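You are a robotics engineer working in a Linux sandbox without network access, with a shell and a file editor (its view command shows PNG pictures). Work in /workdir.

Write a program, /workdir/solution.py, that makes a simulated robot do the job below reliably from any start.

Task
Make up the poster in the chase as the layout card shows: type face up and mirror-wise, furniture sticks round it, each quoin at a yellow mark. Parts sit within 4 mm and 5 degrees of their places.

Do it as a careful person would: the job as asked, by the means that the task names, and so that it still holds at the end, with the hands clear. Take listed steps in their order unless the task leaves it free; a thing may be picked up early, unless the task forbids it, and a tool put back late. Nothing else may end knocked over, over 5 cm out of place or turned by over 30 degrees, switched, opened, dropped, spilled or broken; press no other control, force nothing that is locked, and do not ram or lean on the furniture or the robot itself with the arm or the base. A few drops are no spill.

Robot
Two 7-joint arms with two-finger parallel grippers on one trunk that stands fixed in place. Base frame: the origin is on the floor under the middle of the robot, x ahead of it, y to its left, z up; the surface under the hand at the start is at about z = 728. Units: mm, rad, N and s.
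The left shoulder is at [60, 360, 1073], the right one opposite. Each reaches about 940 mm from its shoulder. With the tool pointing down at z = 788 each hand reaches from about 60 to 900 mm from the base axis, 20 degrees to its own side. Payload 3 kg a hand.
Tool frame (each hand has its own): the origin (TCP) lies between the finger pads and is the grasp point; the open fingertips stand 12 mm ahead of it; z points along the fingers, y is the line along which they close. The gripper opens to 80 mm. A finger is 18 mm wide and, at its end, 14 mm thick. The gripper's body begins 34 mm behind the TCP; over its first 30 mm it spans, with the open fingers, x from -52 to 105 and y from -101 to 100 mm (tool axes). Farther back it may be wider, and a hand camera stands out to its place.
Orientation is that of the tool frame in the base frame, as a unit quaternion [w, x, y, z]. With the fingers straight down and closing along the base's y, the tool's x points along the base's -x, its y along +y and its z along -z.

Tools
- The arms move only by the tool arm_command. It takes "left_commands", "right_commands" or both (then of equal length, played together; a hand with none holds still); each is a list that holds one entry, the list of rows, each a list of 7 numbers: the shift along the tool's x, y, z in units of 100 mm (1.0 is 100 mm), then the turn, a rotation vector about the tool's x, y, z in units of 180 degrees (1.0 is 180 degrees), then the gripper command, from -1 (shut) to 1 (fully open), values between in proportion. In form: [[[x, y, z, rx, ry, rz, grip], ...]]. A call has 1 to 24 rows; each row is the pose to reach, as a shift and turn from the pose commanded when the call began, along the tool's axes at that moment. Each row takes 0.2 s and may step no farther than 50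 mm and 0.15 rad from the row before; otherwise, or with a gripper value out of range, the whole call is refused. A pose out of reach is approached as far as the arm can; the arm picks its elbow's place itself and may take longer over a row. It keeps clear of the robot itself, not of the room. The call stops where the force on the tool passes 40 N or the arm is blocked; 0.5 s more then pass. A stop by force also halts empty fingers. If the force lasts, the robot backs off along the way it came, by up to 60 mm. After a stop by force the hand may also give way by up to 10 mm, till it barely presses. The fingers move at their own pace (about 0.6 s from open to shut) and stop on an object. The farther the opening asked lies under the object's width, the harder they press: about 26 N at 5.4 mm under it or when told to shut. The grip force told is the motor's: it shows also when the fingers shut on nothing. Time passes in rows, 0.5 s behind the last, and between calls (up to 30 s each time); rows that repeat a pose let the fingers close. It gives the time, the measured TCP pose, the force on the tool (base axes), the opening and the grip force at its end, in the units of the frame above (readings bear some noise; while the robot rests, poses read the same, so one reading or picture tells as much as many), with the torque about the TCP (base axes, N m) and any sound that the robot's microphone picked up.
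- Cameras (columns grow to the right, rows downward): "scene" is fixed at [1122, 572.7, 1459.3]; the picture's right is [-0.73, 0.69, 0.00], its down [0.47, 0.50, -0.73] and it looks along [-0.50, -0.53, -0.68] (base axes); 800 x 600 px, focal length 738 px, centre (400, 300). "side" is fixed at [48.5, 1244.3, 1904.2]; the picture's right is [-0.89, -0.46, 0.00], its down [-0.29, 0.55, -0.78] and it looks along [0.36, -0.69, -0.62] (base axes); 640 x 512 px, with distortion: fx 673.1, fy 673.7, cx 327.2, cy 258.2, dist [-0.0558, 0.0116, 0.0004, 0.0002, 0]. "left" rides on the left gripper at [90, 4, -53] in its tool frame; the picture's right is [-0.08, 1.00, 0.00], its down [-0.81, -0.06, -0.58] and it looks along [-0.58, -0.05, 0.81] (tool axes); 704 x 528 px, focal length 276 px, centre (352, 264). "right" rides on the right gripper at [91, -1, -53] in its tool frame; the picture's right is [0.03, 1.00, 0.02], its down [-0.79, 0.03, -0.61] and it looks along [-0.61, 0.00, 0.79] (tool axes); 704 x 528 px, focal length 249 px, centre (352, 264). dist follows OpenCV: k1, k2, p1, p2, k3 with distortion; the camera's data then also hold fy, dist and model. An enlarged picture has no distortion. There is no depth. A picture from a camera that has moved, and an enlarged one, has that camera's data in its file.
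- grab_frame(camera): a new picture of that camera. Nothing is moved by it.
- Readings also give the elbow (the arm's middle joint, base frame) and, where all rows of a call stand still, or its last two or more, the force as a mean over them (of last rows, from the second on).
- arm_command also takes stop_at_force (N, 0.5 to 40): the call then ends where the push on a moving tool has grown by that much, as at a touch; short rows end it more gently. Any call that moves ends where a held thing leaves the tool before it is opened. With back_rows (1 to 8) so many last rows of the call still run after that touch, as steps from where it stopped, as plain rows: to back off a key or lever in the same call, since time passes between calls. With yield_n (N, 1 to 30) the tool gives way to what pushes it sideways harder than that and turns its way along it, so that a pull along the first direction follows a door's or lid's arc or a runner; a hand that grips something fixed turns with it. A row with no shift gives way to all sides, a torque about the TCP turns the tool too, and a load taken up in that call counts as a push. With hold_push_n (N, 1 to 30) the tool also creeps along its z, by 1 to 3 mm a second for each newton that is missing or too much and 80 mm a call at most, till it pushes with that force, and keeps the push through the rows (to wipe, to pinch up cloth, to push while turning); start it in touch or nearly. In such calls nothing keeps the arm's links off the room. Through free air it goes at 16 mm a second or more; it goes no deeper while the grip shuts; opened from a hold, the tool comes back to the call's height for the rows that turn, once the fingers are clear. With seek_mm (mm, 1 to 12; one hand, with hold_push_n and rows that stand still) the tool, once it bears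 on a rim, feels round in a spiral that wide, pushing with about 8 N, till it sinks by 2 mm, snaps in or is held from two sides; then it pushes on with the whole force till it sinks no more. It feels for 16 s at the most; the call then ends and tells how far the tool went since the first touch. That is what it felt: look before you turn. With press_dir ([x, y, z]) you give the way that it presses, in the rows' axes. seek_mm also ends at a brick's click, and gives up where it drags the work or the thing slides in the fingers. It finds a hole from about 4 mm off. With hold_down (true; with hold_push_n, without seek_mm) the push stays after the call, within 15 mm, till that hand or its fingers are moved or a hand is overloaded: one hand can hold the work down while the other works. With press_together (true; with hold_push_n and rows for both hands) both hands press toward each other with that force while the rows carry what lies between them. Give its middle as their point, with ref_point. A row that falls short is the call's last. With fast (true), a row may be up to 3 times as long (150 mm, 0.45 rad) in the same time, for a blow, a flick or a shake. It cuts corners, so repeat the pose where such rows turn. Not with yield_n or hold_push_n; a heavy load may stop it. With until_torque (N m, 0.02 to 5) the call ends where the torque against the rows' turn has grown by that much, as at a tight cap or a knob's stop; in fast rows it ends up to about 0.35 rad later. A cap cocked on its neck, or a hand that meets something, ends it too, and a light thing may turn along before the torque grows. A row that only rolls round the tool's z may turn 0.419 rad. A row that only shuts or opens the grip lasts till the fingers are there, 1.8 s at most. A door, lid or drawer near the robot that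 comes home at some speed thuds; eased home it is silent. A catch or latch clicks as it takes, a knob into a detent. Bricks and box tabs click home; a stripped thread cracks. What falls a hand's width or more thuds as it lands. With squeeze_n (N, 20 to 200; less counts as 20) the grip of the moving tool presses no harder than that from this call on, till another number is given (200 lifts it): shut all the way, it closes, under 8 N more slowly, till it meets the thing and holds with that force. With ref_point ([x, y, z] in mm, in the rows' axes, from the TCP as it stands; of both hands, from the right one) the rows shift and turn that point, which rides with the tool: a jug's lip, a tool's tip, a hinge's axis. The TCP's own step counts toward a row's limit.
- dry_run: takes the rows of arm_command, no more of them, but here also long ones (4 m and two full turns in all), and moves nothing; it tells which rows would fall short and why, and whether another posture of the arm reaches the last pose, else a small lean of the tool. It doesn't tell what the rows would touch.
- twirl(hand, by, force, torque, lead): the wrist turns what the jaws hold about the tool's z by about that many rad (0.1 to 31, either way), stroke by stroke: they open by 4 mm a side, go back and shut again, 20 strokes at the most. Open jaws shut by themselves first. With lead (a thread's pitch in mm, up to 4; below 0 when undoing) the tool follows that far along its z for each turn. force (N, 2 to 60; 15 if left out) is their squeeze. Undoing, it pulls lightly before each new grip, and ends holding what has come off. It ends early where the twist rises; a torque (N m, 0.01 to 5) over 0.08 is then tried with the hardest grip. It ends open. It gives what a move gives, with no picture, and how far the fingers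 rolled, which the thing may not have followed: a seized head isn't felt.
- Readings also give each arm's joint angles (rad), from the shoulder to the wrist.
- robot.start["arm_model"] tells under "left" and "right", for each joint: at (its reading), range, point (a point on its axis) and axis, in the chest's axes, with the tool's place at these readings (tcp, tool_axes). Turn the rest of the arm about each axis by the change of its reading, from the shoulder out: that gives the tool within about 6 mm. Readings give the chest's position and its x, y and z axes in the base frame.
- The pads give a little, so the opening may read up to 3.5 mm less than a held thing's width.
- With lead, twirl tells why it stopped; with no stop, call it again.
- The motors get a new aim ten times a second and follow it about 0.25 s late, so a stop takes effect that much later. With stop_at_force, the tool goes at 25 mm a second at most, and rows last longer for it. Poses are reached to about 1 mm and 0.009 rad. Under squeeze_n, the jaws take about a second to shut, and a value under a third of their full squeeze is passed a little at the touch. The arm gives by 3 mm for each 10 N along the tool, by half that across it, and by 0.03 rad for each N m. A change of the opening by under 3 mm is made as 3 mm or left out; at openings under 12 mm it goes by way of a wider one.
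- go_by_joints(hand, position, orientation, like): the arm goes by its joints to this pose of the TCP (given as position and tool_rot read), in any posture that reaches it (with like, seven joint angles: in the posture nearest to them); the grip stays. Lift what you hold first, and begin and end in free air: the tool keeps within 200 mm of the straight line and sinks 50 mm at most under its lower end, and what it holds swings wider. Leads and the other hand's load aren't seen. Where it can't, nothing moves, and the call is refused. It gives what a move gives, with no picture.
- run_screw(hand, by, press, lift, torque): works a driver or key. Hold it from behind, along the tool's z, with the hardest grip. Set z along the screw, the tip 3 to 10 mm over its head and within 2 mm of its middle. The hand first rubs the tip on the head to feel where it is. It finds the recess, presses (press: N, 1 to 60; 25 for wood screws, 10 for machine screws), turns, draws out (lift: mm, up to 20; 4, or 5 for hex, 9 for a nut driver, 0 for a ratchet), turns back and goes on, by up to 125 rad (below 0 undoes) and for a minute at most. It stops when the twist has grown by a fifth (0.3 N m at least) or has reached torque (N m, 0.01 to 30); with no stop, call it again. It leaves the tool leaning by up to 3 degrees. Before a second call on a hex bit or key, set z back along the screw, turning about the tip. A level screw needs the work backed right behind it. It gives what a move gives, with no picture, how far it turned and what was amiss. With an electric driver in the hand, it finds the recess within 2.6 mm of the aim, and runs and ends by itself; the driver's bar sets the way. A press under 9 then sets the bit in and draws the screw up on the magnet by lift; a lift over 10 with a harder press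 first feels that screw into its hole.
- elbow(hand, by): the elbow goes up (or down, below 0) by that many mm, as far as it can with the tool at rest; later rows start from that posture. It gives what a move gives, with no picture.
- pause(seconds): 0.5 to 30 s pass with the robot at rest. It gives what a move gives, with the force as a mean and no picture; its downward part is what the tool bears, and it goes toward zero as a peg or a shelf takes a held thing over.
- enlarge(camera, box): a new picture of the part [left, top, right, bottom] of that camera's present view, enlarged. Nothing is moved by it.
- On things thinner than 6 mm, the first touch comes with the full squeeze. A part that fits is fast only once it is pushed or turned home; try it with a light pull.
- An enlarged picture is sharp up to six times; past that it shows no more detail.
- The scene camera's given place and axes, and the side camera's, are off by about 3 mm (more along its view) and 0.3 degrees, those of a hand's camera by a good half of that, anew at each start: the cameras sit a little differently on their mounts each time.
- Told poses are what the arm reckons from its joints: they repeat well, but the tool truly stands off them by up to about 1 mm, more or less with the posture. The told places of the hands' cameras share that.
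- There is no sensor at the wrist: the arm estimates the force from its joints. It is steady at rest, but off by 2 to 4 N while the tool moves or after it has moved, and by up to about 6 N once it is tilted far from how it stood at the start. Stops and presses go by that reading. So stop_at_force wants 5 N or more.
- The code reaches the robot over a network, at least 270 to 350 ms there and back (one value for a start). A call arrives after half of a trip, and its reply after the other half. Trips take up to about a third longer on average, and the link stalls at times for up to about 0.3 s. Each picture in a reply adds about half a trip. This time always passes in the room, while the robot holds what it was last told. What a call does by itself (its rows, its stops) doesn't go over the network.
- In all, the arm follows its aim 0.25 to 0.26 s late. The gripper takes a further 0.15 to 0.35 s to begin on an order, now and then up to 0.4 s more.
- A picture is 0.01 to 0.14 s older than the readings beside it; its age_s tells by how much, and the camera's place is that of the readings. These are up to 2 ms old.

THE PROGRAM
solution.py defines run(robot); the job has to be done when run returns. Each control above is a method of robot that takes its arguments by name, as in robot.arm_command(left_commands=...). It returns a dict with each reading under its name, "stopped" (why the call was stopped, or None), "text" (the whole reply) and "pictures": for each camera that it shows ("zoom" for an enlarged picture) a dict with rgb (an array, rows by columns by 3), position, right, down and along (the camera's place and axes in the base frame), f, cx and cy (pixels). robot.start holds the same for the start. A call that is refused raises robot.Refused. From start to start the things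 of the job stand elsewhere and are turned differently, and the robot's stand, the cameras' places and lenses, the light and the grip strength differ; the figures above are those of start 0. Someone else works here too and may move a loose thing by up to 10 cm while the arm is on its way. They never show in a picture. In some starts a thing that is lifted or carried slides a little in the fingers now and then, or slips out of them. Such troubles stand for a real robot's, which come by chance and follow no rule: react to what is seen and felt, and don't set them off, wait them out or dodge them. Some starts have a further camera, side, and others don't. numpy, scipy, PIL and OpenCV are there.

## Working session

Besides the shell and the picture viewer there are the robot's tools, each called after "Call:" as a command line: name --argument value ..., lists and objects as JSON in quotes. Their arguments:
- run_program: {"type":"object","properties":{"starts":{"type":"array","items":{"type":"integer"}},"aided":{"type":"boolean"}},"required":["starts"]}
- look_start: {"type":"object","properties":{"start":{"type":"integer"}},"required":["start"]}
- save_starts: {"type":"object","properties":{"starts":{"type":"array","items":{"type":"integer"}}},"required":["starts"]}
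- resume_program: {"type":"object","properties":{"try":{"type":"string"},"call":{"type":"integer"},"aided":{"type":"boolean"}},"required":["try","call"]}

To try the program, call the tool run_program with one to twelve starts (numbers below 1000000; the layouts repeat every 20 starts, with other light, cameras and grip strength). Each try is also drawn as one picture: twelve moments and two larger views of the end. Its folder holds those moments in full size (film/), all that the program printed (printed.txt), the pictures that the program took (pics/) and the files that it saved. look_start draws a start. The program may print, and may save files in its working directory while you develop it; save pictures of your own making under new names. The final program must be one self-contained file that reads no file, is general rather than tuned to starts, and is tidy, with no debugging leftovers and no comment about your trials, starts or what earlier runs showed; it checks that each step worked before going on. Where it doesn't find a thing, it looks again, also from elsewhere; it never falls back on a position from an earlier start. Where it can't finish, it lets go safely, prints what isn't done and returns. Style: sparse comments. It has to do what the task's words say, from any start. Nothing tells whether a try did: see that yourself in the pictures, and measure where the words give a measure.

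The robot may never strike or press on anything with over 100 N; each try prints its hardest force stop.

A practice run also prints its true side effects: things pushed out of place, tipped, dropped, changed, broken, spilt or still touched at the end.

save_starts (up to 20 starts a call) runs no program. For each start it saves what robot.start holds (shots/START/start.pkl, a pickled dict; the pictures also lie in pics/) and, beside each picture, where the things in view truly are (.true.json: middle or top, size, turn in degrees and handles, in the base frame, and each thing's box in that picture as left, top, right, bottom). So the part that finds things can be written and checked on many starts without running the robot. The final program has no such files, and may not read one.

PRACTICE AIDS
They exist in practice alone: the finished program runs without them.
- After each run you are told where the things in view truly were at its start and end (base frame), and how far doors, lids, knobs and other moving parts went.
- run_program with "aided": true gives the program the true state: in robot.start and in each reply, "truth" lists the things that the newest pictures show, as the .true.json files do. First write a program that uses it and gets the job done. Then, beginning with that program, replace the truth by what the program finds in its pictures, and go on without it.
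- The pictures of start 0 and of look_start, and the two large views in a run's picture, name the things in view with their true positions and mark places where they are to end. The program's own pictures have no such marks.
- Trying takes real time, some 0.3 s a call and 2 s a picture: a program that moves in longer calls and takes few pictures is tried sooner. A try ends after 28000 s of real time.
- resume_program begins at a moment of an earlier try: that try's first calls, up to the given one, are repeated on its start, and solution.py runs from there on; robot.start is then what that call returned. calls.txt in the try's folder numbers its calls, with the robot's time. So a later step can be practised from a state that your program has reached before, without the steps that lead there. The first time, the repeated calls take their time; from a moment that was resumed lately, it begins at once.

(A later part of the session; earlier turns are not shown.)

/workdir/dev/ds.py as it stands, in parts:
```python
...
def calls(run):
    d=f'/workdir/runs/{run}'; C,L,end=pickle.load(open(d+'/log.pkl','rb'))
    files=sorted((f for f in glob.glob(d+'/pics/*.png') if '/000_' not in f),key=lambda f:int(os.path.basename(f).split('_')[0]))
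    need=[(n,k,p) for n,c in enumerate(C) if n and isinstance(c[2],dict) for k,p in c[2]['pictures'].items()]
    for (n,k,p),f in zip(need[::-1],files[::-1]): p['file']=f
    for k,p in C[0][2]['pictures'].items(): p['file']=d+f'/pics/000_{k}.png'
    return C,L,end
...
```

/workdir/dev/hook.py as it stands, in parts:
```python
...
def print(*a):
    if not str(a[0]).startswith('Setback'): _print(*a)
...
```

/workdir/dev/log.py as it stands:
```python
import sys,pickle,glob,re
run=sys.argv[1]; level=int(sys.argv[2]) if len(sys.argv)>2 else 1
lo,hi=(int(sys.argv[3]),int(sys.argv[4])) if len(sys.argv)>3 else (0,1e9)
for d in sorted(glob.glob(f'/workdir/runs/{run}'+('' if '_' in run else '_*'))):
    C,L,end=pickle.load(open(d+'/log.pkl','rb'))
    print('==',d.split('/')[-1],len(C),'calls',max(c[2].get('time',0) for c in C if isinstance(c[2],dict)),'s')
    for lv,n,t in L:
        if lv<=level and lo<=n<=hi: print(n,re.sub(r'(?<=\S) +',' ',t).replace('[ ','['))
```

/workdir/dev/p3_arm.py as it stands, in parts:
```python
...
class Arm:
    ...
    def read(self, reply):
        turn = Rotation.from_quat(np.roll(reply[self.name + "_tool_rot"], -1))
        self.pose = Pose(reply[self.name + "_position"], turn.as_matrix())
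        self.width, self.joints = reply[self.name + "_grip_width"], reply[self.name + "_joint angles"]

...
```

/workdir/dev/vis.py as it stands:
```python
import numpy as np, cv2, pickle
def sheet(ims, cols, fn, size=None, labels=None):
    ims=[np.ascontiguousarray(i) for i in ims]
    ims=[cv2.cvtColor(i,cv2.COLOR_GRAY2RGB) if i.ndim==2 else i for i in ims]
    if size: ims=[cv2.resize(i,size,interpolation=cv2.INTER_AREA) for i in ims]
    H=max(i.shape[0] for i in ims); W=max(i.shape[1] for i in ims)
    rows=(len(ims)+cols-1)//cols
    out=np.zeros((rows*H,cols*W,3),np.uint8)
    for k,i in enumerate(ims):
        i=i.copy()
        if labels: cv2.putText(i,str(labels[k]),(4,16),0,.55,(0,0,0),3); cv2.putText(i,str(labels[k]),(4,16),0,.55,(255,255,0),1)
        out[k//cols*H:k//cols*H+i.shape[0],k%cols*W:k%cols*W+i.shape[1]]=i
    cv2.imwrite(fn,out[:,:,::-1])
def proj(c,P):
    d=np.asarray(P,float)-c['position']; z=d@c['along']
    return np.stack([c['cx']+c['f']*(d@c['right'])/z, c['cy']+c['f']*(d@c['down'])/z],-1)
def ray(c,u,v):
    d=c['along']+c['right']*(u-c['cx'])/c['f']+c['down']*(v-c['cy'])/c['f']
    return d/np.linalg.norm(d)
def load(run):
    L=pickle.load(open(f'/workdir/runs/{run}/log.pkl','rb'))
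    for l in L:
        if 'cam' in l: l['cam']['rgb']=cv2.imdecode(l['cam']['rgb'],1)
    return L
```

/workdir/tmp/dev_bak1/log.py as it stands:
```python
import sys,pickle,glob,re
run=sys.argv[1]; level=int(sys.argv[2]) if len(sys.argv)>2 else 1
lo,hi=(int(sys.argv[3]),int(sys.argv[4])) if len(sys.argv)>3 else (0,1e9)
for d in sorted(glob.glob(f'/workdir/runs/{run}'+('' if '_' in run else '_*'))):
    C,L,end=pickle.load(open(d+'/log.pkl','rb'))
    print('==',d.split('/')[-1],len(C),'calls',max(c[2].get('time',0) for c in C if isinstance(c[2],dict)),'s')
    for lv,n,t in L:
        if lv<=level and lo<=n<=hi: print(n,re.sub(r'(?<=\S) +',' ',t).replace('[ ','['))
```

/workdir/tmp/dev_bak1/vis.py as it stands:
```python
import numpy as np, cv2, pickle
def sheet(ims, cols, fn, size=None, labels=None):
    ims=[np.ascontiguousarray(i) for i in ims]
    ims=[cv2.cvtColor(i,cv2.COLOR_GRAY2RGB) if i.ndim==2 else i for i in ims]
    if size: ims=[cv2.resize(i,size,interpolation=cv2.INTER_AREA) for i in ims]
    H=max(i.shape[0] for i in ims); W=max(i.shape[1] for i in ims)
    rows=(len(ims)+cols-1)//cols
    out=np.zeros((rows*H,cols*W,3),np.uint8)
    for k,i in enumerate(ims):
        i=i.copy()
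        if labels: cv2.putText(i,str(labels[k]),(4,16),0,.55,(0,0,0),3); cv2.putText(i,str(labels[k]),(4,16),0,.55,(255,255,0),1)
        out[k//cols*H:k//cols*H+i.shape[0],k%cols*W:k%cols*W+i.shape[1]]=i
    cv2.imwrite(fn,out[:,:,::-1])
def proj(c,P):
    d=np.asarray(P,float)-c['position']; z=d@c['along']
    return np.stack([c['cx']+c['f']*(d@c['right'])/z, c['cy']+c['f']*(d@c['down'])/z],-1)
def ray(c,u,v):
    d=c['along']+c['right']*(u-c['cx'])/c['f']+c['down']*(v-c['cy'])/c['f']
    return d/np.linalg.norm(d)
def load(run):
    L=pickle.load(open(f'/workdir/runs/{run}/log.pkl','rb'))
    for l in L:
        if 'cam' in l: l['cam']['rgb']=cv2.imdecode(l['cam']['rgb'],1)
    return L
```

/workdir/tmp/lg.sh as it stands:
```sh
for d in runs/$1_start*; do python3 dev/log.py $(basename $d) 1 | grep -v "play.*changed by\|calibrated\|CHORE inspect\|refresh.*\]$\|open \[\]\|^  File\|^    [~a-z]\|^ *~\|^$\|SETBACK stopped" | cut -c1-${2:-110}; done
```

Call:
run_program --starts '[10,11,16,2]' --aided true

```text
start 10: the program ran to its end; ended at 1508 s after 651 calls; force stops 0; side effects: none; picture: runs/018_start10/film.png
truly, at the start (base frame, mm): wide furniture stick middle [734.0, -128.0, 738.0], turned -83.0 degrees; wide furniture stick middle [650.0, -173.0, 738.0], turned -113.0 degrees; poster letter t middle [554.0, -355.0, 742.0], turned 154.0 degrees; poster letter n middle [460.0, 255.0, 742.0], turned -116.0 degrees; poster letter i middle [717.0, 269.0, 742.0], turned 51.0 degrees; poster letter r middle [562.0, 319.0, 742.0], turned 61.0 degrees; poster letter p middle [589.0, 428.0, 742.0], turned -9.0 degrees; star ornament middle [552.0, 247.0, 742.0], turned 68.0 degrees; poster letter e middle [457.0, 315.0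, 742.0], turned 2.0 degrees; poster letter l middle [648.0, 202.0, 742.0], turned 65.0 degrees; poster letter a middle [466.0, 459.0, 742.0], turned -11.0 degrees; poster letter s middle [444.0, 25.0, 742.0], turned -13.0 degrees; thick brass rule middle [595.0, -188.0, 742.0], turned -94.0 degrees; narrow furniture stick middle [542.0, -232.0, 738.0], turned -90.0 degrees; narrow furniture stick middle [425.0, -199.0, 738.0], turned -92.0 degrees; poster quoin middle [417.0, -66.0, 739.0], turned -157.0 degrees
truly, at the end (base frame, mm): wide furniture stick middle [654.0, 43.0, 744.0], turned 87.0 degrees; wide furniture stick middle [598.0, 126.0, 744.0], turned 177.0 degrees; poster letter t middle [626.0, 100.0, 748.0], turned -93.0 degrees; poster letter n middle [624.0, 69.0, 748.0], turned -93.0 degrees; poster letter i middle [623.0, 44.0, 748.0], turned -93.0 degrees; poster letter r middle [621.0, 21.0, 748.0], turned -93.0 degrees; poster letter p middle [620.0, -10.0, 748.0], turned -93.0 degrees; star ornament middle [578.0, 105.0, 748.0], turned -93.0 degrees; poster letter e middle [577.0, 79.0, 748.0], turned -93.0 degrees; poster letter l middle [575.0, 53.0, 748.0], turned -93.0 degrees; poster letter a middle [573.0, 24.0, 748.0], turned -93.0 degrees; poster letter s middle [572.0, -7.0, 748.0], turned -93.0 degrees; thick brass rule middle [599.0, 46.0, 748.0], turned -93.0 degrees; narrow furniture stick middle [589.0, -30.0, 744.0], turned 177.0 degrees; narrow furniture stick middle [547.0, 49.0, 744.0], turned -93.0 degrees; poster quoin middle [532.0, 50.0, 745.0], turned -93.0 degrees
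The forme is made up.

start 11: the program ran to its end; ended at 2521 s after 1033 calls; force stops 1, the hardest at 40 N; side effects: none; picture: runs/018_start11/film.png
truly, at the start (base frame, mm): wide furniture stick middle [705.0, -180.0, 729.0], turned 83.0 degrees; wide furniture stick middle [526.0, -398.0, 729.0], turned 48.0 degrees; poster letter t middle [433.0, -249.0, 732.0], turned 166.0 degrees; poster letter n middle [627.0, 386.0, 732.0], turned 44.0 degrees; poster letter i middle [470.0, 184.0, 732.0], turned -66.0 degrees; poster letter r middle [465.0, 249.0, 732.0], turned 75.0 degrees; poster letter p middle [461.0, 414.0, 732.0], turned -92.0 degrees; star ornament middle [416.0, 344.0, 732.0], turned 108.0 degrees; poster letter e middle [627.0, 225.0, 732.0], turned 112.0 degrees; poster letter l middle [544.0, 297.0, 732.0], turned 83.0 degrees; poster letter a middle [724.0, 329.0, 732.0], turned -86.0 degrees; poster letter s middle [709.0, 117.0, 732.0], turned -108.0 degrees; thick brass rule middle [623.0, -203.0, 732.0], turned 95.0 degrees; narrow furniture stick middle [556.0, -233.0, 729.0], turned -77.0 degrees; narrow furniture stick middle [501.0, -228.0, 729.0], turned -78.0 degrees; poster quoin middle [395.0, -87.0, 729.0], turned 75.0 degrees
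truly, at the end (base frame, mm): wide furniture stick middle [609.0, 33.0, 735.0], turned 100.0 degrees; wide furniture stick middle [536.0, 102.0, 735.0], turned 10.0 degrees; poster letter t middle [569.0, 82.0, 738.0], turned -80.0 degrees; poster letter n middle [574.0, 52.0, 738.0], turned -80.0 degrees; poster letter i middle [578.0, 27.0, 738.0], turned 100.0 degrees; poster letter r middle [582.0, 4.0, 738.0], turned -80.0 degrees; poster letter p middle [587.0, -26.0, 738.0], turned -80.0 degrees; star ornament middle [521.0, 76.0, 738.0], turned -80.0 degrees; poster letter e middle [525.0, 51.0, 738.0], turned -80.0 degrees; poster letter l middle [530.0, 25.0, 738.0], turned -80.0 degrees; poster letter a middle [535.0, -4.0, 738.0], turned -80.0 degrees; poster letter s middle [540.0, -34.0, 738.0], turned -80.0 degrees; thick brass rule middle [554.0, 28.0, 747.0], turned -80.0 degrees; narrow furniture stick middle [561.0, -52.0, 735.0], turned 10.0 degrees; narrow furniture stick middle [503.0, 15.0, 735.0], turned -80.0 degrees; poster quoin middle [489.0, 12.0, 735.0], turned -80.0 degrees
Not done: rule

start 16: the program ran to its end; ended at 1397 s after 642 calls; force stops 0; side effects: none; picture: runs/018_start16/film.png
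truly, at the start (base frame, mm): wide furniture stick middle [619.0, -370.0, 745.0], turned 105.0 degrees; wide furniture stick middle [678.0, -329.0, 745.0], turned -85.0 degrees; poster letter t middle [545.0, 103.0, 749.0], turned 98.0 degrees; poster letter n middle [453.0, -142.0, 749.0], turned -156.0 degrees; poster letter i middle [686.0, 58.0, 749.0], turned 157.0 degrees; poster letter r middle [603.0, 249.0, 749.0], turned -153.0 degrees; poster letter p middle [524.0, 303.0, 749.0], turned 164.0 degrees; star ornament middle [572.0, 167.0, 749.0], turned -110.0 degrees; poster letter e middle [523.0, 234.0, 749.0], turned 71.0 degrees; poster letter l middle [766.0, -10.0, 749.0], turned 143.0 degrees; poster letter a middle [449.0, -307.0, 749.0], turned -64.0 degrees; poster letter s middle [481.0, -415.0, 749.0], turned 7.0 degrees; thick brass rule middle [510.0, -283.0, 749.0], turned -76.0 degrees; narrow furniture stick middle [557.0, -328.0, 745.0], turned -100.0 degrees; narrow furniture stick middle [731.0, -368.0, 745.0], turned 93.0 degrees; poster quoin middle [698.0, 190.0, 746.0], turned -65.0 degrees
truly, at the end (base frame, mm): wide furniture stick middle [621.0, -14.0, 751.0], turned 177.0 degrees; wide furniture stick middle [460.0, -18.0, 745.0], turned -90.0 degrees; poster letter t middle [650.0, -41.0, 755.0], turned -93.0 degrees; poster letter n middle [648.0, -72.0, 755.0], turned -93.0 degrees; poster letter i middle [647.0, -96.0, 755.0], turned -93.0 degrees; poster letter r middle [646.0, -120.0, 755.0], turned -93.0 degrees; poster letter p middle [644.0, -150.0, 755.0], turned -93.0 degrees; star ornament middle [602.0, -36.0, 755.0], turned -93.0 degrees; poster letter e middle [601.0, -62.0, 755.0], turned -93.0 degrees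; poster letter l middle [599.0, -88.0, 755.0], turned -93.0 degrees; poster letter a middle [598.0, -118.0, 755.0], turned -93.0 degrees; poster letter s middle [596.0, -149.0, 755.0], turned -93.0 degrees; thick brass rule middle [623.0, -95.0, 755.0], turned -93.0 degrees; narrow furniture stick middle [570.0, -92.0, 751.0], turned 87.0 degrees; narrow furniture stick middle [612.0, -171.0, 751.0], turned 177.0 degrees; poster quoin middle [613.0, -185.0, 752.0], turned -3.0 degrees
Not done: head stick

start 2: the program ran to its end; ended at 1666 s after 738 calls; force stops 0; side effects: none; picture: runs/018_start2/film.png
truly, at the start (base frame, mm): wide furniture stick middle [468.0, -254.0, 746.0], turned -94.0 degrees; wide furniture stick middle [553.0, -271.0, 746.0], turned -131.0 degrees; poster letter t middle [724.0, -85.0, 750.0], turned -63.0 degrees; poster letter n middle [429.0, 52.0, 750.0], turned 47.0 degrees; poster letter i middle [422.0, 157.0, 750.0], turned -71.0 degrees; poster letter r middle [652.0, 221.0, 750.0], turned 106.0 degrees; poster letter p middle [546.0, 319.0, 750.0], turned 172.0 degrees; star ornament middle [628.0, 109.0, 750.0], turned 160.0 degrees; poster letter e middle [544.0, 106.0, 750.0], turned -108.0 degrees; poster letter l middle [734.0, -11.0, 750.0], turned -43.0 degrees; poster letter a middle [505.0, 170.0, 750.0], turned 96.0 degrees; poster letter s middle [642.0, 283.0, 750.0], turned -94.0 degrees; thick brass rule middle [643.0, -273.0, 750.0], turned 88.0 degrees; narrow furniture stick middle [750.0, -235.0, 746.0], turned -128.0 degrees; narrow furniture stick middle [554.0, -413.0, 746.0], turned -1.0 degrees; poster quoin middle [436.0, -55.0, 747.0], turned 99.0 degrees
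truly, at the end (base frame, mm): wide furniture stick middle [577.0, 35.0, 752.0], turned 2.0 degrees; wide furniture stick middle [641.0, -42.0, 752.0], turned -88.0 degrees; poster letter t middle [607.0, 11.0, 756.0], turned -88.0 degrees; poster letter n middle [608.0, -20.0, 756.0], turned -88.0 degrees; poster letter i middle [609.0, -44.0, 756.0], turned -88.0 degrees; poster letter r middle [610.0, -67.0, 756.0], turned -88.0 degrees; poster letter p middle [611.0, -98.0, 756.0], turned -88.0 degrees; star ornament middle [559.0, 12.0, 756.0], turned -88.0 degrees; poster letter e middle [560.0, -13.0, 756.0], turned -88.0 degrees; poster letter l middle [561.0, -40.0, 756.0], turned -88.0 degrees; poster letter a middle [562.0, -69.0, 756.0], turned -88.0 degrees; poster letter s middle [563.0, -100.0, 756.0], turned -88.0 degrees; thick brass rule middle [585.0, -45.0, 756.0], turned 92.0 degrees; narrow furniture stick middle [583.0, -121.0, 752.0], turned -178.0 degrees; narrow furniture stick middle [534.0, -46.0, 752.0], turned 92.0 degrees; poster quoin middle [584.0, -135.0, 753.0], turned -178.0 degrees
The forme is made up.
```

```bash
cd /workdir && bash tmp/lg.sh 018 | awk '/== 018_start11/,/== 018_start2 /' | cut -c1-170
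```

```text
== 018_start11 1034 calls 2520.1 s
88 INJECT drop T [17.67 14.59 -0.02]
91 SETBACK the part slipped
91 CHORE hunt ['T'] 1
97    found 1 ('0.86', array([561.62, 57.73, 27.37]), array([0., 1., -0.]))
103 CHORE fill ['sort T'] 2
111 CHORE lay_aside ['left'] 1
111    aside T [0. 0.3 0.96] [700. 20. 738.16]
115 SETBACK the part slipped
116 CHORE hunt ['T'] 1
123    found 1 ('0.96', array([700.46, 21.16, 11.62]), array([0., -0., 1.]))
129 CHORE fill ['sort T'] 3
155 INJECT drop N [-1.36 23.37 -0.04]
158 SETBACK the part slipped
158 CHORE hunt ['N'] 1
164    found 1 ('0.93', array([597.46, 56.62, 37.41]), array([-0.25, 0.01, 0.97]))
170 CHORE fill ['sort N'] 2
178 INJECT drop N [59.94 8.45 -0.04]
181 SETBACK the part slipped
181 CHORE hunt ['N'] 1
187    found 1 ('0.84', array([570.19, -11.27, 27.32]), array([-0., 1., -0.]))
193 CHORE fill ['sort N'] 3
197    refresh N [0.53 0.52] 0.50 None
197 SETBACK the N has moved
197 CHORE hunt ['N'] 1
204    found 1 ('0.83', array([567.61, -11.73, 27.38]), array([-0., 1., -0.]))
210 CHORE fill ['sort N'] 4
217 CHORE lay_aside ['right'] 1
217    aside N [0. 0.3 0.96] [700. -160. 738.16]
227 CHORE fill ['sort N'] 5
254 INJECT drop I [0. 0. 0.]
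257 SETBACK the part slipped
257 CHORE hunt ['I'] 1
263    found 1 ('0.88', array([575.11, -39.63, 14.45]), array([-1., -0., 0.]))
269 CHORE fill ['sort I'] 2
278 CHORE lay_aside ['right'] 1
278    aside I [-0.41 0. 0.91] [700. -160. 734.72]
281    play right the held thing left the tool; the commanded [0.4 -0.05 -0.15] [0. -0. 0.]
282 CHORE hunt ['I'] 1
288    found 1 ('0.78', array([700.16, -190.5 , 8.95]), array([-1., 0., 0.]))
294 CHORE fill ['sort I'] 3
301 CHORE lay_aside ['right'] 1
301    aside I [-0.3 0. 0.96] [700. -180. 734.32]
311 CHORE fill ['sort I'] 4
320 INJECT drop I [-58.61 -36.93 0.11]
323 SETBACK the part slipped
323 CHORE hunt ['I'] 1
329    found 1 ('0.76', array([532.77, 54.55, 25.7 ]), array([-0.83, 0.53, -0.14]))
335 CHORE fill ['sort I'] 5
343 CHORE lay_aside ['right'] 1
343    aside I [-1. 0. 0.] [540. 200. 728.82]
352 CHORE fill ['sort I'] 6
359 CHORE lay_aside ['right'] 1
359    aside I [-0.41 0. 0.91] [540. 200. 734.72]
368 CHORE fill ['sort I'] 7
396 INJECT drop R [-0.01 0. 0. ]
399 SETBACK the part slipped
399 CHORE hunt ['R'] 1
405    found 1 ('0.84', array([589.22, -49.05, 17.87]), array([0., 0., -1.]))
411 CHORE fill ['sort R'] 2
418 CHORE lay_aside ['left'] 1
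418    aside R [0.91 0. -0.41] [500. 200. 739.72]
427 CHORE fill ['sort R'] 3
434 CHORE lay_aside ['left'] 1
434    aside R [0.41 0. 0.91] [480. 200. 737.78]
443 CHORE fill ['sort R'] 4
451    play left the force on the tool passed its limit at 40 [-14.94 27.89 1.33] [-0.01 0.01 -0.17]
452 CHORE hunt ['R'] 1
458    found 1 ('0.86', array([566.82, 32.64, 41.56]), array([-0., 0., 1.]))
464 CHORE fill ['sort R'] 5
472 INJECT drop R [-83.99 21.7 0.02]
475 SETBACK the part slipped
475 CHORE hunt ['R'] 1
481    found 1 ('0.85', array([594.3 , 91.12, 39.03]), array([-0. , -0.29, 0.96]))
487 CHORE fill ['sort R'] 6
533 INJECT drop rule [0.01 -0.01 0. ]
536 SETBACK the part slipped
536 CHORE hunt ['rule'] 1
542    found 1 ('0.75', array([515.67, 41.99, 18.88]), array([-0.14, 0.99, 0.07]))
548 CHORE fill ['rule'] 2
556 CHORE lay_aside ['left'] 1
556    aside rule [0. 1. 0.] [480. 200. 723.82]
565 CHORE fill ['rule'] 3
574    play left the held thing left the tool; the commanded [-107.91 133.96 -3.78] [0.26 0.46 1.44]
574 CHORE hunt ['rule'] 1
605    found 5 ('0.74', array([515.79, 152.63, 2.76]), array([-0., -1., -0.]))
611 CHORE fill ['rule'] 4
615    slide rule [-94.46 -10.08 0. ] press 0 short 0.0 [0. -0. 0.]
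625 CHORE fill ['rule'] 5
638    handover [-1.7 -0.09 -0.42]
645 CHORE lay_aside ['right'] 1
645    aside rule [0. 0. 1.] [440. 200. 732.47]
654 CHORE fill ['rule'] 6
664 INJECT drop rule [-4.12 2.64 -0. ]
667 SETBACK the part slipped
667 CHORE hunt ['rule'] 1
673    found 1 ('0.87', array([551.69, 28.06, 25.6 ]), array([-0.12, -0.51, 0.85]))
679 CHORE fill ['rule'] 7
679 SETBACK no way to take hold of the rule
679 CHORE hunt ['rule'] 1
685    found 1 ('0.85', array([551.72, 28.1 , 25.61]), array([-0.12, -0.51, 0.85]))
691 CHORE fill ['rule'] 8
691 SETBACK no way to take hold of the rule
691 CHORE hunt ['rule'] 1
697    found 1 ('0.84', array([551.76, 28.09, 25.44]), array([0.12, 0.51, 0.85]))
703 CHORE rearrange ['rule'] 1
703 SETBACK no way to take hold of the rule
703 CHORE hunt ['rule'] 1
709    found 1 ('0.84', array([551.73, 28.04, 25.64]), array([-0.12, -0.51, 0.85]))
715 CHORE rearrange ['rule'] 2
715 SETBACK no way to take hold of the rule
715 CHORE hunt ['rule'] 1
721    found 1 ('0.83', array([551.75, 28.09, 25.5 ]), array([-0.12, -0.51, 0.85]))
727 CHORE rearrange ['rule'] 3
727 SETBACK no way to take hold of the rule
727 CHORE hunt ['rule'] 1
733    found 1 ('0.84', array([551.74, 28.13, 25.55]), array([-0.12, -0.51, 0.85]))
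739 CHORE rearrange ['rule'] 4
739 SETBACK no way to take hold of the rule
739 CHORE hunt ['rule'] 1
745    found 1 ('0.83', array([551.74, 28.07, 25.51]), array([-0.12, -0.51, 0.85]))
751 CHORE rearrange ['rule'] 5
751 SETBACK no way to take hold of the rule
751 CHORE hunt ['rule'] 1
757    found 1 ('0.86', array([551.75, 28.09, 25.46]), array([-0.12, -0.51, 0.85]))
763 CHORE rearrange ['rule'] 6
763 SETBACK no way to take hold of the rule
763 CHORE hunt ['rule'] 1
769    found 1 ('0.85', array([551.73, 28.09, 25.51]), array([0.12, 0.51, 0.85]))
794    refresh rule [0.58 0.58] 0.46 None
794 CHORE hunt ['rule'] 1
801    found 1 ('0.79', array([552.75, 27.78, 26.25]), array([0.12, -0. , 0.99]))
870    play left the held thing left the tool; the commanded [-0.19 0.03 9.45] [0. 0.01 0. ]
870 SETBACK the part slipped
871 CHORE hunt ['S'] 1
877    found 1 ('0.93', array([537.66, -41.57, 17.56]), array([-0., 0., 1.]))
883 CHORE nudge ['sort S', 'S'] 1
886    slide S [-1.43 8.12 -0.01] press 0 short -0.7 [0. -0. 0.]
896 CHORE nudge ['sort S', 'S'] 2
900    slide S [5.55 0.98 0.01] press 0 short 0.2 [0. -0. 0.]
974    play left the held thing left the tool; the commanded [-8.11 284.59 -0.4 ] [0. -0. 0.49]
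975 CHORE hunt ['quoin'] 1
981    found 1 ('0.92', array([553.01, 295.4 , 9.42]), array([-0., -0., 1.]))
987 CHORE nudge ['right stick', 'narrow'] 1
991    slide narrow [-0.41 2.36 -0. ] press 0 short -0.5 [0.34 0.06 -0. ]
1001 CHORE nudge ['right stick', 'narrow'] 2
1004    slide narrow [-0.41 2.34 -0. ] press 0 short -0.9 [0.34 0.06 -0. ]
1014 CHORE fill ['right quoin'] 2
1032 open ['rule']
== 018_start16 643 calls 1396.2 s
70 INJECT drop wide [15.24 -3.77 0.01]
73 SETBACK the part slipped
73 CHORE hunt ['wide'] 1
79    found 1 ('0.97', array([666.9 , -116.81, 14.47]), array([-0., 0., -1.]))
85 CHORE fill ['head stick'] 2
90    slide wide [-9.99 -0.43 0. ] press 0 short 0.0 [0.03 -0.7 0. ]
101 CHORE fill ['head stick'] 3
109 INJECT drop wide [-0.36 -3.77 0. ]
112 SETBACK the part slipped
112 CHORE hunt ['wide'] 1
118    found 1 ('0.95', array([669.33, -96.06, 22.64]), array([0.12, 0.01, -0.99]))
125 CHORE fill ['head stick'] 4
133 INJECT drop wide [49.78 51.59 -0.03]
136 SETBACK the part slipped
136 CHORE hunt ['wide'] 1
142    found 1 ('0.79', array([729.6 , -152.34, 10.78]), array([0., -1., -0.]))
148 CHORE fill ['head stick'] 5
161    handover [0.2 1.07 -1.21]
169 CHORE lay_aside ['right'] 1
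169    aside wide [0. 0. -1.] [460. -20. 745.34]
178 CHORE fill ['head stick'] 6
186 INJECT drop wide [-9.13 -0.79 -0. ]
189 SETBACK the part slipped
189 CHORE hunt ['wide'] 1
195    found 1 ('0.89', array([676.39, -87.89, 23.02]), array([0.12, 0.01, -0.99]))
201 CHORE fill ['head stick'] 7
210 INJECT drop wide [2.31 10.89 -0.01]
213 SETBACK the part slipped
213 CHORE hunt ['wide'] 1
219    found 1 ('0.82', array([674. , -98.73, 17.13]), array([-0., -1., -0.]))
225 CHORE fill ['head stick'] 8
234    hold 0.82 54 [-0.84 1.27 2.72] [-18.99 2.04 0.51]
238    handover [-1.61 -3.24 1.29]
245 CHORE lay_aside ['left'] 1
245    aside wide [0. 0. 1.] [460. -20. 745.34]
282 INJECT drop N [0. 0. 0.]
285 SETBACK the part slipped
285 CHORE hunt ['N'] 1
291    found 1 ('0.92', array([647.78, -72.97, 17.17]), array([-0., 0., 1.]))
307 INJECT drop I [10.72 -15.18 0.02]
310 SETBACK the part slipped
310 CHORE hunt ['I'] 1
316    found 1 ('0.90', array([630.53, -106.22, 17.62]), array([0., -0., 1.]))
323 CHORE fill ['sort I'] 2
341 SETBACK the sort I is not seen in its place
347 CHORE nudge ['sort N', 'N'] 1
351    slide N [-3.2 0.14 -0. ] press 0 short 0.1 [-0.02 -0.35 0. ]
361 CHORE nudge ['sort I', 'I'] 1
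364    slide I [0.18 4.01 0. ] press 0 short -0.0 [0. -0. 0.]
401 INJECT drop P [-10.79 -13.71 -0. ]
404 SETBACK the part slipped
404 CHORE hunt ['P'] 1
411    found 1 ('0.88', array([620.74, -163.26, 21.18]), array([-1., 0., 0.]))
417 CHORE fill ['sort P'] 2
424 CHORE lay_aside ['right'] 1
424    aside P [-0.3 0. 0.96] [460. -160. 752.9]
433 CHORE fill ['sort P'] 3
459 INJECT drop rule [0. 0. 0.]
462 SETBACK the part slipped
462 CHORE hunt ['rule'] 1
468    found 1 ('0.86', array([619.4 , -93.91, 18.07]), array([-0., -0., 1.]))
641 open ['head stick']
== 018_start2 739 calls 1664.9 s
```

```bash
cd /workdir && python3 dev/log.py 018_start11 3 440 460 | cut -c1-200; sed -n 440,456p runs/018_start11/calls.txt | cut -c1-220; cat tmp/tr2.py; cat tmp/a2.py
```

```text
== 018_start11 1034 calls 2520.1 s
443    refresh R [0.35 0.51] 0.91 [-4.92 -2.54 -0.06]
443 CHORE fill ['sort R'] 4
443 sort R left short 0.0 [0. 0. 16.35] [475. 197. 732.]
445    refresh R [0.96 0.96] 0.79 [0.2 0.21 0.15]
449    gripped -1.0 [-0.07 -0.04 0.82]
451    play left the force on the tool passed its limit at 40 [-14.94 27.89 1.33] [-0.01 0.01 -0.17]
451 SETBACK stopped in row 13 (left hand): the force on the tool passed its limit at 40 N (the reading
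452 CHORE hunt ['R'] 1
458    chase [-0.08 0.23 -0.31] 0.87
458    chase [0.34 1.16 -0.23] 0.91
458    chase [-0.45 1.52 -0.08] 0.90
458    tumbled R [0.86 0.86 0.86 0.86]
458    found 1 ('0.86', array([566.82, 32.64, 41.56]), array([-0., 0., 1.]))
458    refresh wide [0.89 0.89] 0.84 [-0.12 -0. 0.33]
458    refresh T [0.81 0.83] 0.59 [-0.18 -0.16 -0. ]
458    refresh R [0.85 0.85] 0.70 [0.07 0.09 -0.27]
458    refresh wide [0.87 0.87] 0.00 [-0.06 -0.02 0.71]
458 CHORE inspect [] 10
440 957.2 s arm_command
441 958.6 s arm_command
442 960.2 s arm_command
443 960.5 s enlarge
444 964.4 s arm_command
445 964.7 s enlarge
446 966.7 s arm_command
447 968.3 s arm_command
448 970.7 s arm_command
449 972.5 s arm_command
450 973.8 s arm_command
451 977.2 s arm_command
452 979.2 s arm_command
453 983.8 s arm_command
454 984.1 s enlarge
455 986.5 s arm_command
456 986.7 s enlarge
exec(open('dev/ds.py').read())
run,K,lo,hi=sys.argv[1].split(':'); h=sys.argv[2]
C,L,end=calls(run)
for n in range(int(lo),min(int(hi),len(C))):
    r=C[n][2]
    if not isinstance(r,dict) or 'left_position' not in r: continue
    T=[t for t in r.get('truth') or [] if kind(t['name']) in K.split(',')]
    print(n,r[h+'_position'],r[h+'_ft_force'],r[h+'_grip_width'],np.round(r[h+'_joint angles'],2) if len(sys.argv)>3 else '',' | '.join('%s %s %s'%(t['centre'],t['yaw'],t['tilt']) for t in T))
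exec(open('dev/ds.py').read())
ims=[];lab=[]
for a in sys.argv[1:]:
    run,ns=a.split(':'); C,L,e=calls(run)
    for n in ns.split(','):
        n=int(n)
        while not (isinstance(C[n][2],dict) and C[n][2]['pictures']): n+=1
        ims.append(bright(pic(C,n))); lab.append(f'{run}:{n}')
sheet(ims,2 if len(ims)<5 else 3,'tmp/a.png',size=(640,480) if len(ims)<5 else (520,390),labels=lab)
```

```bash
cd /workdir && bash tmp/lg.sh 018 | awk '/== 018_start10/,/== 018_start11/' | cut -c1-150;  bash tmp/lg.sh 018 | awk '/== 018_start2 /,/== 019/' | cut -c1-150
```

```text
== 018_start10 652 calls 1507.0 s
52 INJECT drop wide [11.14 -10.92 0.05]
55 SETBACK the part slipped
55 CHORE hunt ['wide'] 1
62    found 1 ('0.97', array([586.62, 116.06, 22.95]), array([0.12, -0.02, 0.99]))
68 CHORE fill ['left stick'] 2
92    slide wide [-43.27 -55.03 0. ] press 3.2 short 0.0 [0. -0. 0.]
102 CHORE fill ['head stick'] 2
149 INJECT drop N [0. 0. 0.]
152 SETBACK the part slipped
152 CHORE hunt ['N'] 1
158    found 1 ('0.75', array([620.14, 38.42, 22.25]), array([-1., 0., 0.]))
164 CHORE fill ['sort N'] 2
172 CHORE lay_aside ['right'] 1
172    aside N [-0.3 0. 0.96] [440. 120. 746.29]
181 CHORE fill ['sort N'] 3
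208 INJECT drop I [0. 0. 0.]
211 SETBACK the part slipped
211 CHORE hunt ['I'] 1
217    found 1 ('0.83', array([622.34, 44.34, 17.87]), array([-0., 0., 1.]))
288 INJECT drop star [12.55 -4.09 0.01]
291 SETBACK the part slipped
291 CHORE hunt ['star'] 1
298    found 1 ('0.88', array([572.74, 93.79, 17.7 ]), array([-0., 0., 1.]))
304 CHORE nudge ['sort star', 'star'] 1
307    slide star [0.75 12.94 0. ] press 0 short 0.2 [0. -0. 0.]
317 CHORE nudge ['sort star', 'star'] 2
321    slide star [5.44 -0.31 0.01] press 0 short -0.1 [0. -0. 0.]
359 INJECT drop L [-0. 0. 0.]
362 SETBACK the part slipped
362 CHORE hunt ['L'] 1
369    found 1 ('0.86', array([573.34, 51.52, 26.56]), array([0. , 0.54, 0.84]))
375 CHORE fill ['sort L'] 2
405 INJECT drop A [2.68 -1.1 0. ]
408 SETBACK the part slipped
408 CHORE hunt ['A'] 1
415    found 1 ('0.81', array([566.22, -5.48, 22.94]), array([-1., -0., 0.]))
421 CHORE fill ['sort A'] 2
429 CHORE lay_aside ['right'] 1
429    aside A [-0.41 0. 0.91] [640. -160. 747.65]
438 CHORE fill ['sort A'] 3
465 INJECT drop S [73.52 -14.91 -0.07]
468 SETBACK the part slipped
468 CHORE hunt ['S'] 1
475    found 1 ('0.83', array([570.09, -99.17, 14.54]), array([1., -0., 0.]))
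481 CHORE fill ['sort S'] 2
489 CHORE lay_aside ['right'] 1
489    aside S [0.3 0. 0.96] [640. -160. 745.69]
498 CHORE fill ['sort S'] 3
524 INJECT drop narrow [-0.46 -7.38 0.02]
527 SETBACK the part slipped
527 CHORE hunt ['narrow'] 1
533    found 1 ('0.92', array([540.78, 49.04, 14.5 ]), array([0., 0., -1.]))
539 CHORE nudge ['foot stick', 'narrow'] 1
544    slide narrow [7.58 -0.43 0.02] press 0 short 0.5 [0.02 0.35 -0. ]
555    refresh narrow [0.38 0.38] 0.36 None
555 CHORE hunt ['narrow'] 1
561    found 1 ('0.86', array([543.59, 48.56, 13.87]), array([0., 0., -1.]))
579 CHORE nudge ['foot stick', 'narrow'] 2
583    slide narrow [5.35 -0.31 0.01] press 0 short 0.2 [-0.04 -0.7 0. ]
620 INJECT drop quoin [0.58 3.24 -0.01]
623 SETBACK the part slipped
623 CHORE hunt ['quoin'] 1
629    found 1 ('0.91', array([593.37, -45.83, 14.92]), array([-0., -0., 1.]))
635 CHORE nudge ['right quoin', 'quoin'] 1
639    slide quoin [-3.76 0.2 -0.01] press 0 short 0.4 [0.35 -0.02 0. ]
== 018_start11 1034 calls 2520.1 s
== 018_start2 739 calls 1664.9 s
30    play right None [1.04 -0.03 4. ] [0. -0. 0.]
87 INJECT drop T [0. 0. 0.]
90 SETBACK the part slipped
90 CHORE hunt ['T'] 1
96    found 1 ('0.88', array([605.06, -2.74, 17.01]), array([-0., 0., 1.]))
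102 CHORE nudge ['sort T', 'T'] 1
106    slide T [-0.55 14.89 0.01] press 0 short -0.2 [0. -0. 0.]
161 INJECT drop R [-0.72 -10.01 0.01]
164 SETBACK the part slipped
164 CHORE hunt ['R'] 1
171    found 1 ('0.78', array([604.84, -92.81, 21.9 ]), array([-1., 0., 0.]))
177 CHORE fill ['sort R'] 2
180 SETBACK no room for the fingers at the R
186 CHORE fill ['sort R'] 3
188 SETBACK no room for the fingers at the R
194 CHORE fill ['sort R'] 4
201 CHORE lay_aside ['right'] 1
201    aside R [-0.41 0. 0.91] [560. -240. 755.09]
210 CHORE fill ['sort R'] 5
283 INJECT drop star [17.37 28.05 -0.03]
286 SETBACK the part slipped
286 CHORE hunt ['star'] 1
293    found 1 ('0.82', array([589.98, -4.13, 40.79]), array([0. , 0.01, 1. ]))
299 CHORE fill ['sort star'] 2
330 INJECT drop E [0. -0. 0.]
333 SETBACK the part slipped
333 CHORE hunt ['E'] 1
340    found 1 ('0.77', array([557.19, -36.23, 19.18]), array([-1., 0., 0.]))
346 CHORE fill ['sort E'] 2
354 CHORE lay_aside ['right'] 1
354    aside E [-1. 0. 0.] [420. 40. 751.63]
363 CHORE fill ['sort E'] 3
370 CHORE lay_aside ['right'] 1
370    aside E [-0.41 0. 0.91] [420. 40. 754.27]
379 CHORE fill ['sort E'] 4
389 INJECT drop E [0. -0. 0.]
392 SETBACK the part slipped
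392 CHORE hunt ['E'] 1
399    found 1 ('0.82', array([559.31, -14.08, 26.18]), array([-0. , 0.53, 0.85]))
405 CHORE fill ['sort E'] 5
472 INJECT drop S [-10.75 -15.44 0.02]
475 SETBACK the part slipped
475 CHORE hunt ['S'] 1
482    found 1 ('0.80', array([553.63, -128.6 , 17.92]), array([-0., 0., -1.]))
488 CHORE fill ['sort S'] 2
496 CHORE lay_aside ['right'] 1
496    aside S [-0.96 0. -0.3 ] [560. -240. 755.43]
505 CHORE fill ['sort S'] 3
512 CHORE lay_aside ['right'] 1
512    aside S [-0.3 0. 0.96] [560. -240. 753.54]
521 CHORE fill ['sort S'] 4
529 INJECT drop S [-0.51 11.07 -0.01]
532 SETBACK the part slipped
532 CHORE hunt ['S'] 1
538    found 1 ('0.87', array([567.61, -106.74, 28.85]), array([0.01, 0.7 , 0.71]))
544 CHORE fill ['sort S'] 5
591 INJECT drop narrow [-29.24 -16.53 0.02]
594 SETBACK the part slipped
594 CHORE hunt ['narrow'] 1
600    found 1 ('0.88', array([566.67, -91.51, 37.75]), array([0.01, 0.01, -1. ]))
606 CHORE fill ['right stick'] 2
616 INJECT drop narrow [-3.51 -3.53 0. ]
619 SETBACK the part slipped
619 CHORE hunt ['narrow'] 1
625    found 1 ('0.79', array([582.04, -129.06, 20.86]), array([0.11, 0.99, -0.03]))
631 CHORE fill ['right stick'] 3
645    handover [2.23 0.63 0.64]
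653 CHORE lay_aside ['right'] 1
653    aside narrow [0. 0. 1.] [420. -180. 746.13]
662 CHORE fill ['right stick'] 4
679 CHORE nudge ['foot stick', 'narrow'] 1
684    slide narrow [2.67 0.1 0. ] press 0 short 0.0 [0.03 -0.7 0. ]
```

```bash
cd /workdir && python3 tmp/tr2.py 018_start11:R:443:460 left; python3 - <<'E'
exec(open('dev/ds.py').read())
C,L,e=calls('018_start11')
print(C[451][2]['text'][:1500]); print(C[451][2]['stopped'])
print(np.round(C[451][1]['left_commands'][0],3))
print(C[450][2]['text'][:700])
E
```

```text
444 [475.4, 197.4, 790.8] [2.2, 0.0, -1.0] 80.0  [475.0, 198.0, 732.0] -148.0 0
446 [475.5, 197.4, 790.9] [2.1, 0.1, -1.0] 52.1  [475.0, 198.0, 732.0] -148.0 0
447 [475.1, 197.5, 761.9] [1.2, 0.1, -1.4] 52.1  [475.0, 198.0, 732.0] -148.0 0
448 [475.4, 197.4, 749.7] [3.4, -0.2, -2.1] 52.1  [475.0, 198.0, 732.0] -148.0 0
449 [475.4, 197.5, 749.8] [1.4, -0.1, -1.3] 41.0  [476.0, 198.0, 732.0] -148.0 0
450 [475.8, 197.9, 769.8] [1.9, -0.7, -1.6] 41.0  [476.0, 198.0, 752.0] -148.0 0
451 [567.4, 31.8, 786.8] [0.6, 0.3, -1.3] 36.3  [567.0, 34.0, 762.0] -90.0 0
452 [567.5, 31.8, 826.7] [1.6, 0.6, -1.6] 36.3  [567.0, 34.0, 762.0] -90.0 0
453 [610.8, 136.5, 856.5] [1.9, -0.3, -1.3] 80.0  [567.0, 34.0, 762.0] -90.0 0
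455 [531.4, 36.8, 857.0] [2.1, -0.2, -2.1] 80.0  [567.0, 34.0, 762.0] -90.0 0
457 [611.7, -63.3, 857.0] [0.9, -1.3, -1.2] 80.0  [567.0, 34.0, 762.0] -90.0 0
459 [594.6, 122.3, 827.3] [2.1, -0.3, -1.5] 80.0  [567.0, 34.0, 762.0] -90.0 0
time: 977.2
left_position: [567.4, 31.8, 786.8]
left_tool_rot: [0.0, 0.706, 0.708, -0.004]
left_ft_force: [0.6, 0.3, -1.3]
left_torque: [-0.12, 0.09, -0.06]
left_grip_width: 36.3
left_grasp_force: 0.0
left_joint angles: [0.225, 0.656, 0.34, 1.979, -0.375, 0.569, -0.75]
left_elbow: [302.0, 276.3, 1276.0]
right_position: [620.0, -490.0, 1000.0]
right_tool_rot: [0.002, -0.002, 1.0, 0.0]
right_ft_force: [-0.9, -0.5, -0.7]
right_torque: [0.18, -0.34, 0.06]
right_grip_width: 80.0
right_grasp_force: 0.0
right_joint angles: [-0.154, 0.155, -0.079, 2.063, 0.016, 0.92, -0.243]
right_elbow: [188.0, -385.9, 1373.1]
left joints allow a turn about the tool's z of: [3.316, -3.665]
chest position: [0.1, 0.1, 1072.9]
chest axes: [[1.0, 0.0, 0.0], [0.0, 1.0, 0.0], [0.0, 0.0, 1.0]]
stops so far: 1, the hardest at 40 N
stopped in row 13 (left hand): the force on the tool passed its limit at 40 N (the readings are from after the stop); the commanded pose is now the measured one
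stopped in row 13 (left hand): the force on the tool passed its limit at 40 N (the readings are from after the stop); the commanded pose is now the measured one
[[ 0.   -0.   -0.16 -0.   -0.    0.   -0.1 ]
 [-0.01  0.19 -0.16 -0.    0.   -0.03 -0.1 ]
 [-0.02  0.38 -0.16 -0.    0.   -0.07 -0.1 ]
 [-0.03  0.57 -0.16 -0.    0.   -0.1  -0.1 ]
 [-0.04  0.76 -0.16 -0.    0.   -0.13 -0.1 ]
 [-0.05  0.95 -0.16 -0.    0.   -0.16 -0.1 ]
 [-0.06  1.14 -0.16 -0.   -0.   -0.2  -0.1 ]
 [-0.07  1.32 -0.16 -0.   -0.   -0.23 -0.1 ]
 [-0.08  1.5  -0.16 -0.   -0.   -0.26 -0.1 ]
 [-0.09  1.68 -0.16 -0.   -0.   -0.29 -0.1 ]
 [-0.1   1.85 -0.16 -0.   -0.   -0.32 -0.1 ]
 [-0.11  2.03 -0.16 -0.   -0.   -0.35 -0.1 ]
 [-0.12  2.21 -0.16 -0.   -0.   -0.38 -0.1 ]
 [-0.12  2.21 -0.16 -0.   -0.   -0.38 -0.1 ]
 [-0.12  2.21 -0.16 -0.   -0.   -0.38 -0.1 ]]
time: 973.8
left_position: [475.8, 197.9, 769.8]
left_tool_rot: [-0.001, 0.961, 0.277, 0.0]
left_ft_force: [1.9, -0.7, -1.6]
left_torque: [0.0, 0.17, -0.1]
left_grip_width: 41.0
left_grasp_force: 19.3
left_joint angles: [-0.194, 0.45, 0.443, 2.496, -0.688, 0.302, -1.707]
left_elbow: [267.8, 364.9, 1325.0]
right_position: [619.8, -489.4, 1000.0]
right_tool_rot: [0.002, -0.002, 1.0, 0.0]
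right_ft_force: [-0.7, 0.9, -0.2]
right_torque: [0.07, -0.2, 0.02]
right_grip_width: 80.0
right_grasp_force: 0.0
right_joint angles: [-0.152, 0.155, -0.077, 2.065, 0.016, 0.92, -0.243]
right_elbow: [186.9, -385.9, 1373.1]
left joints allow a turn about the tool's z of: [2.269, -5.061]
chest position: [-0.0, 0.
```

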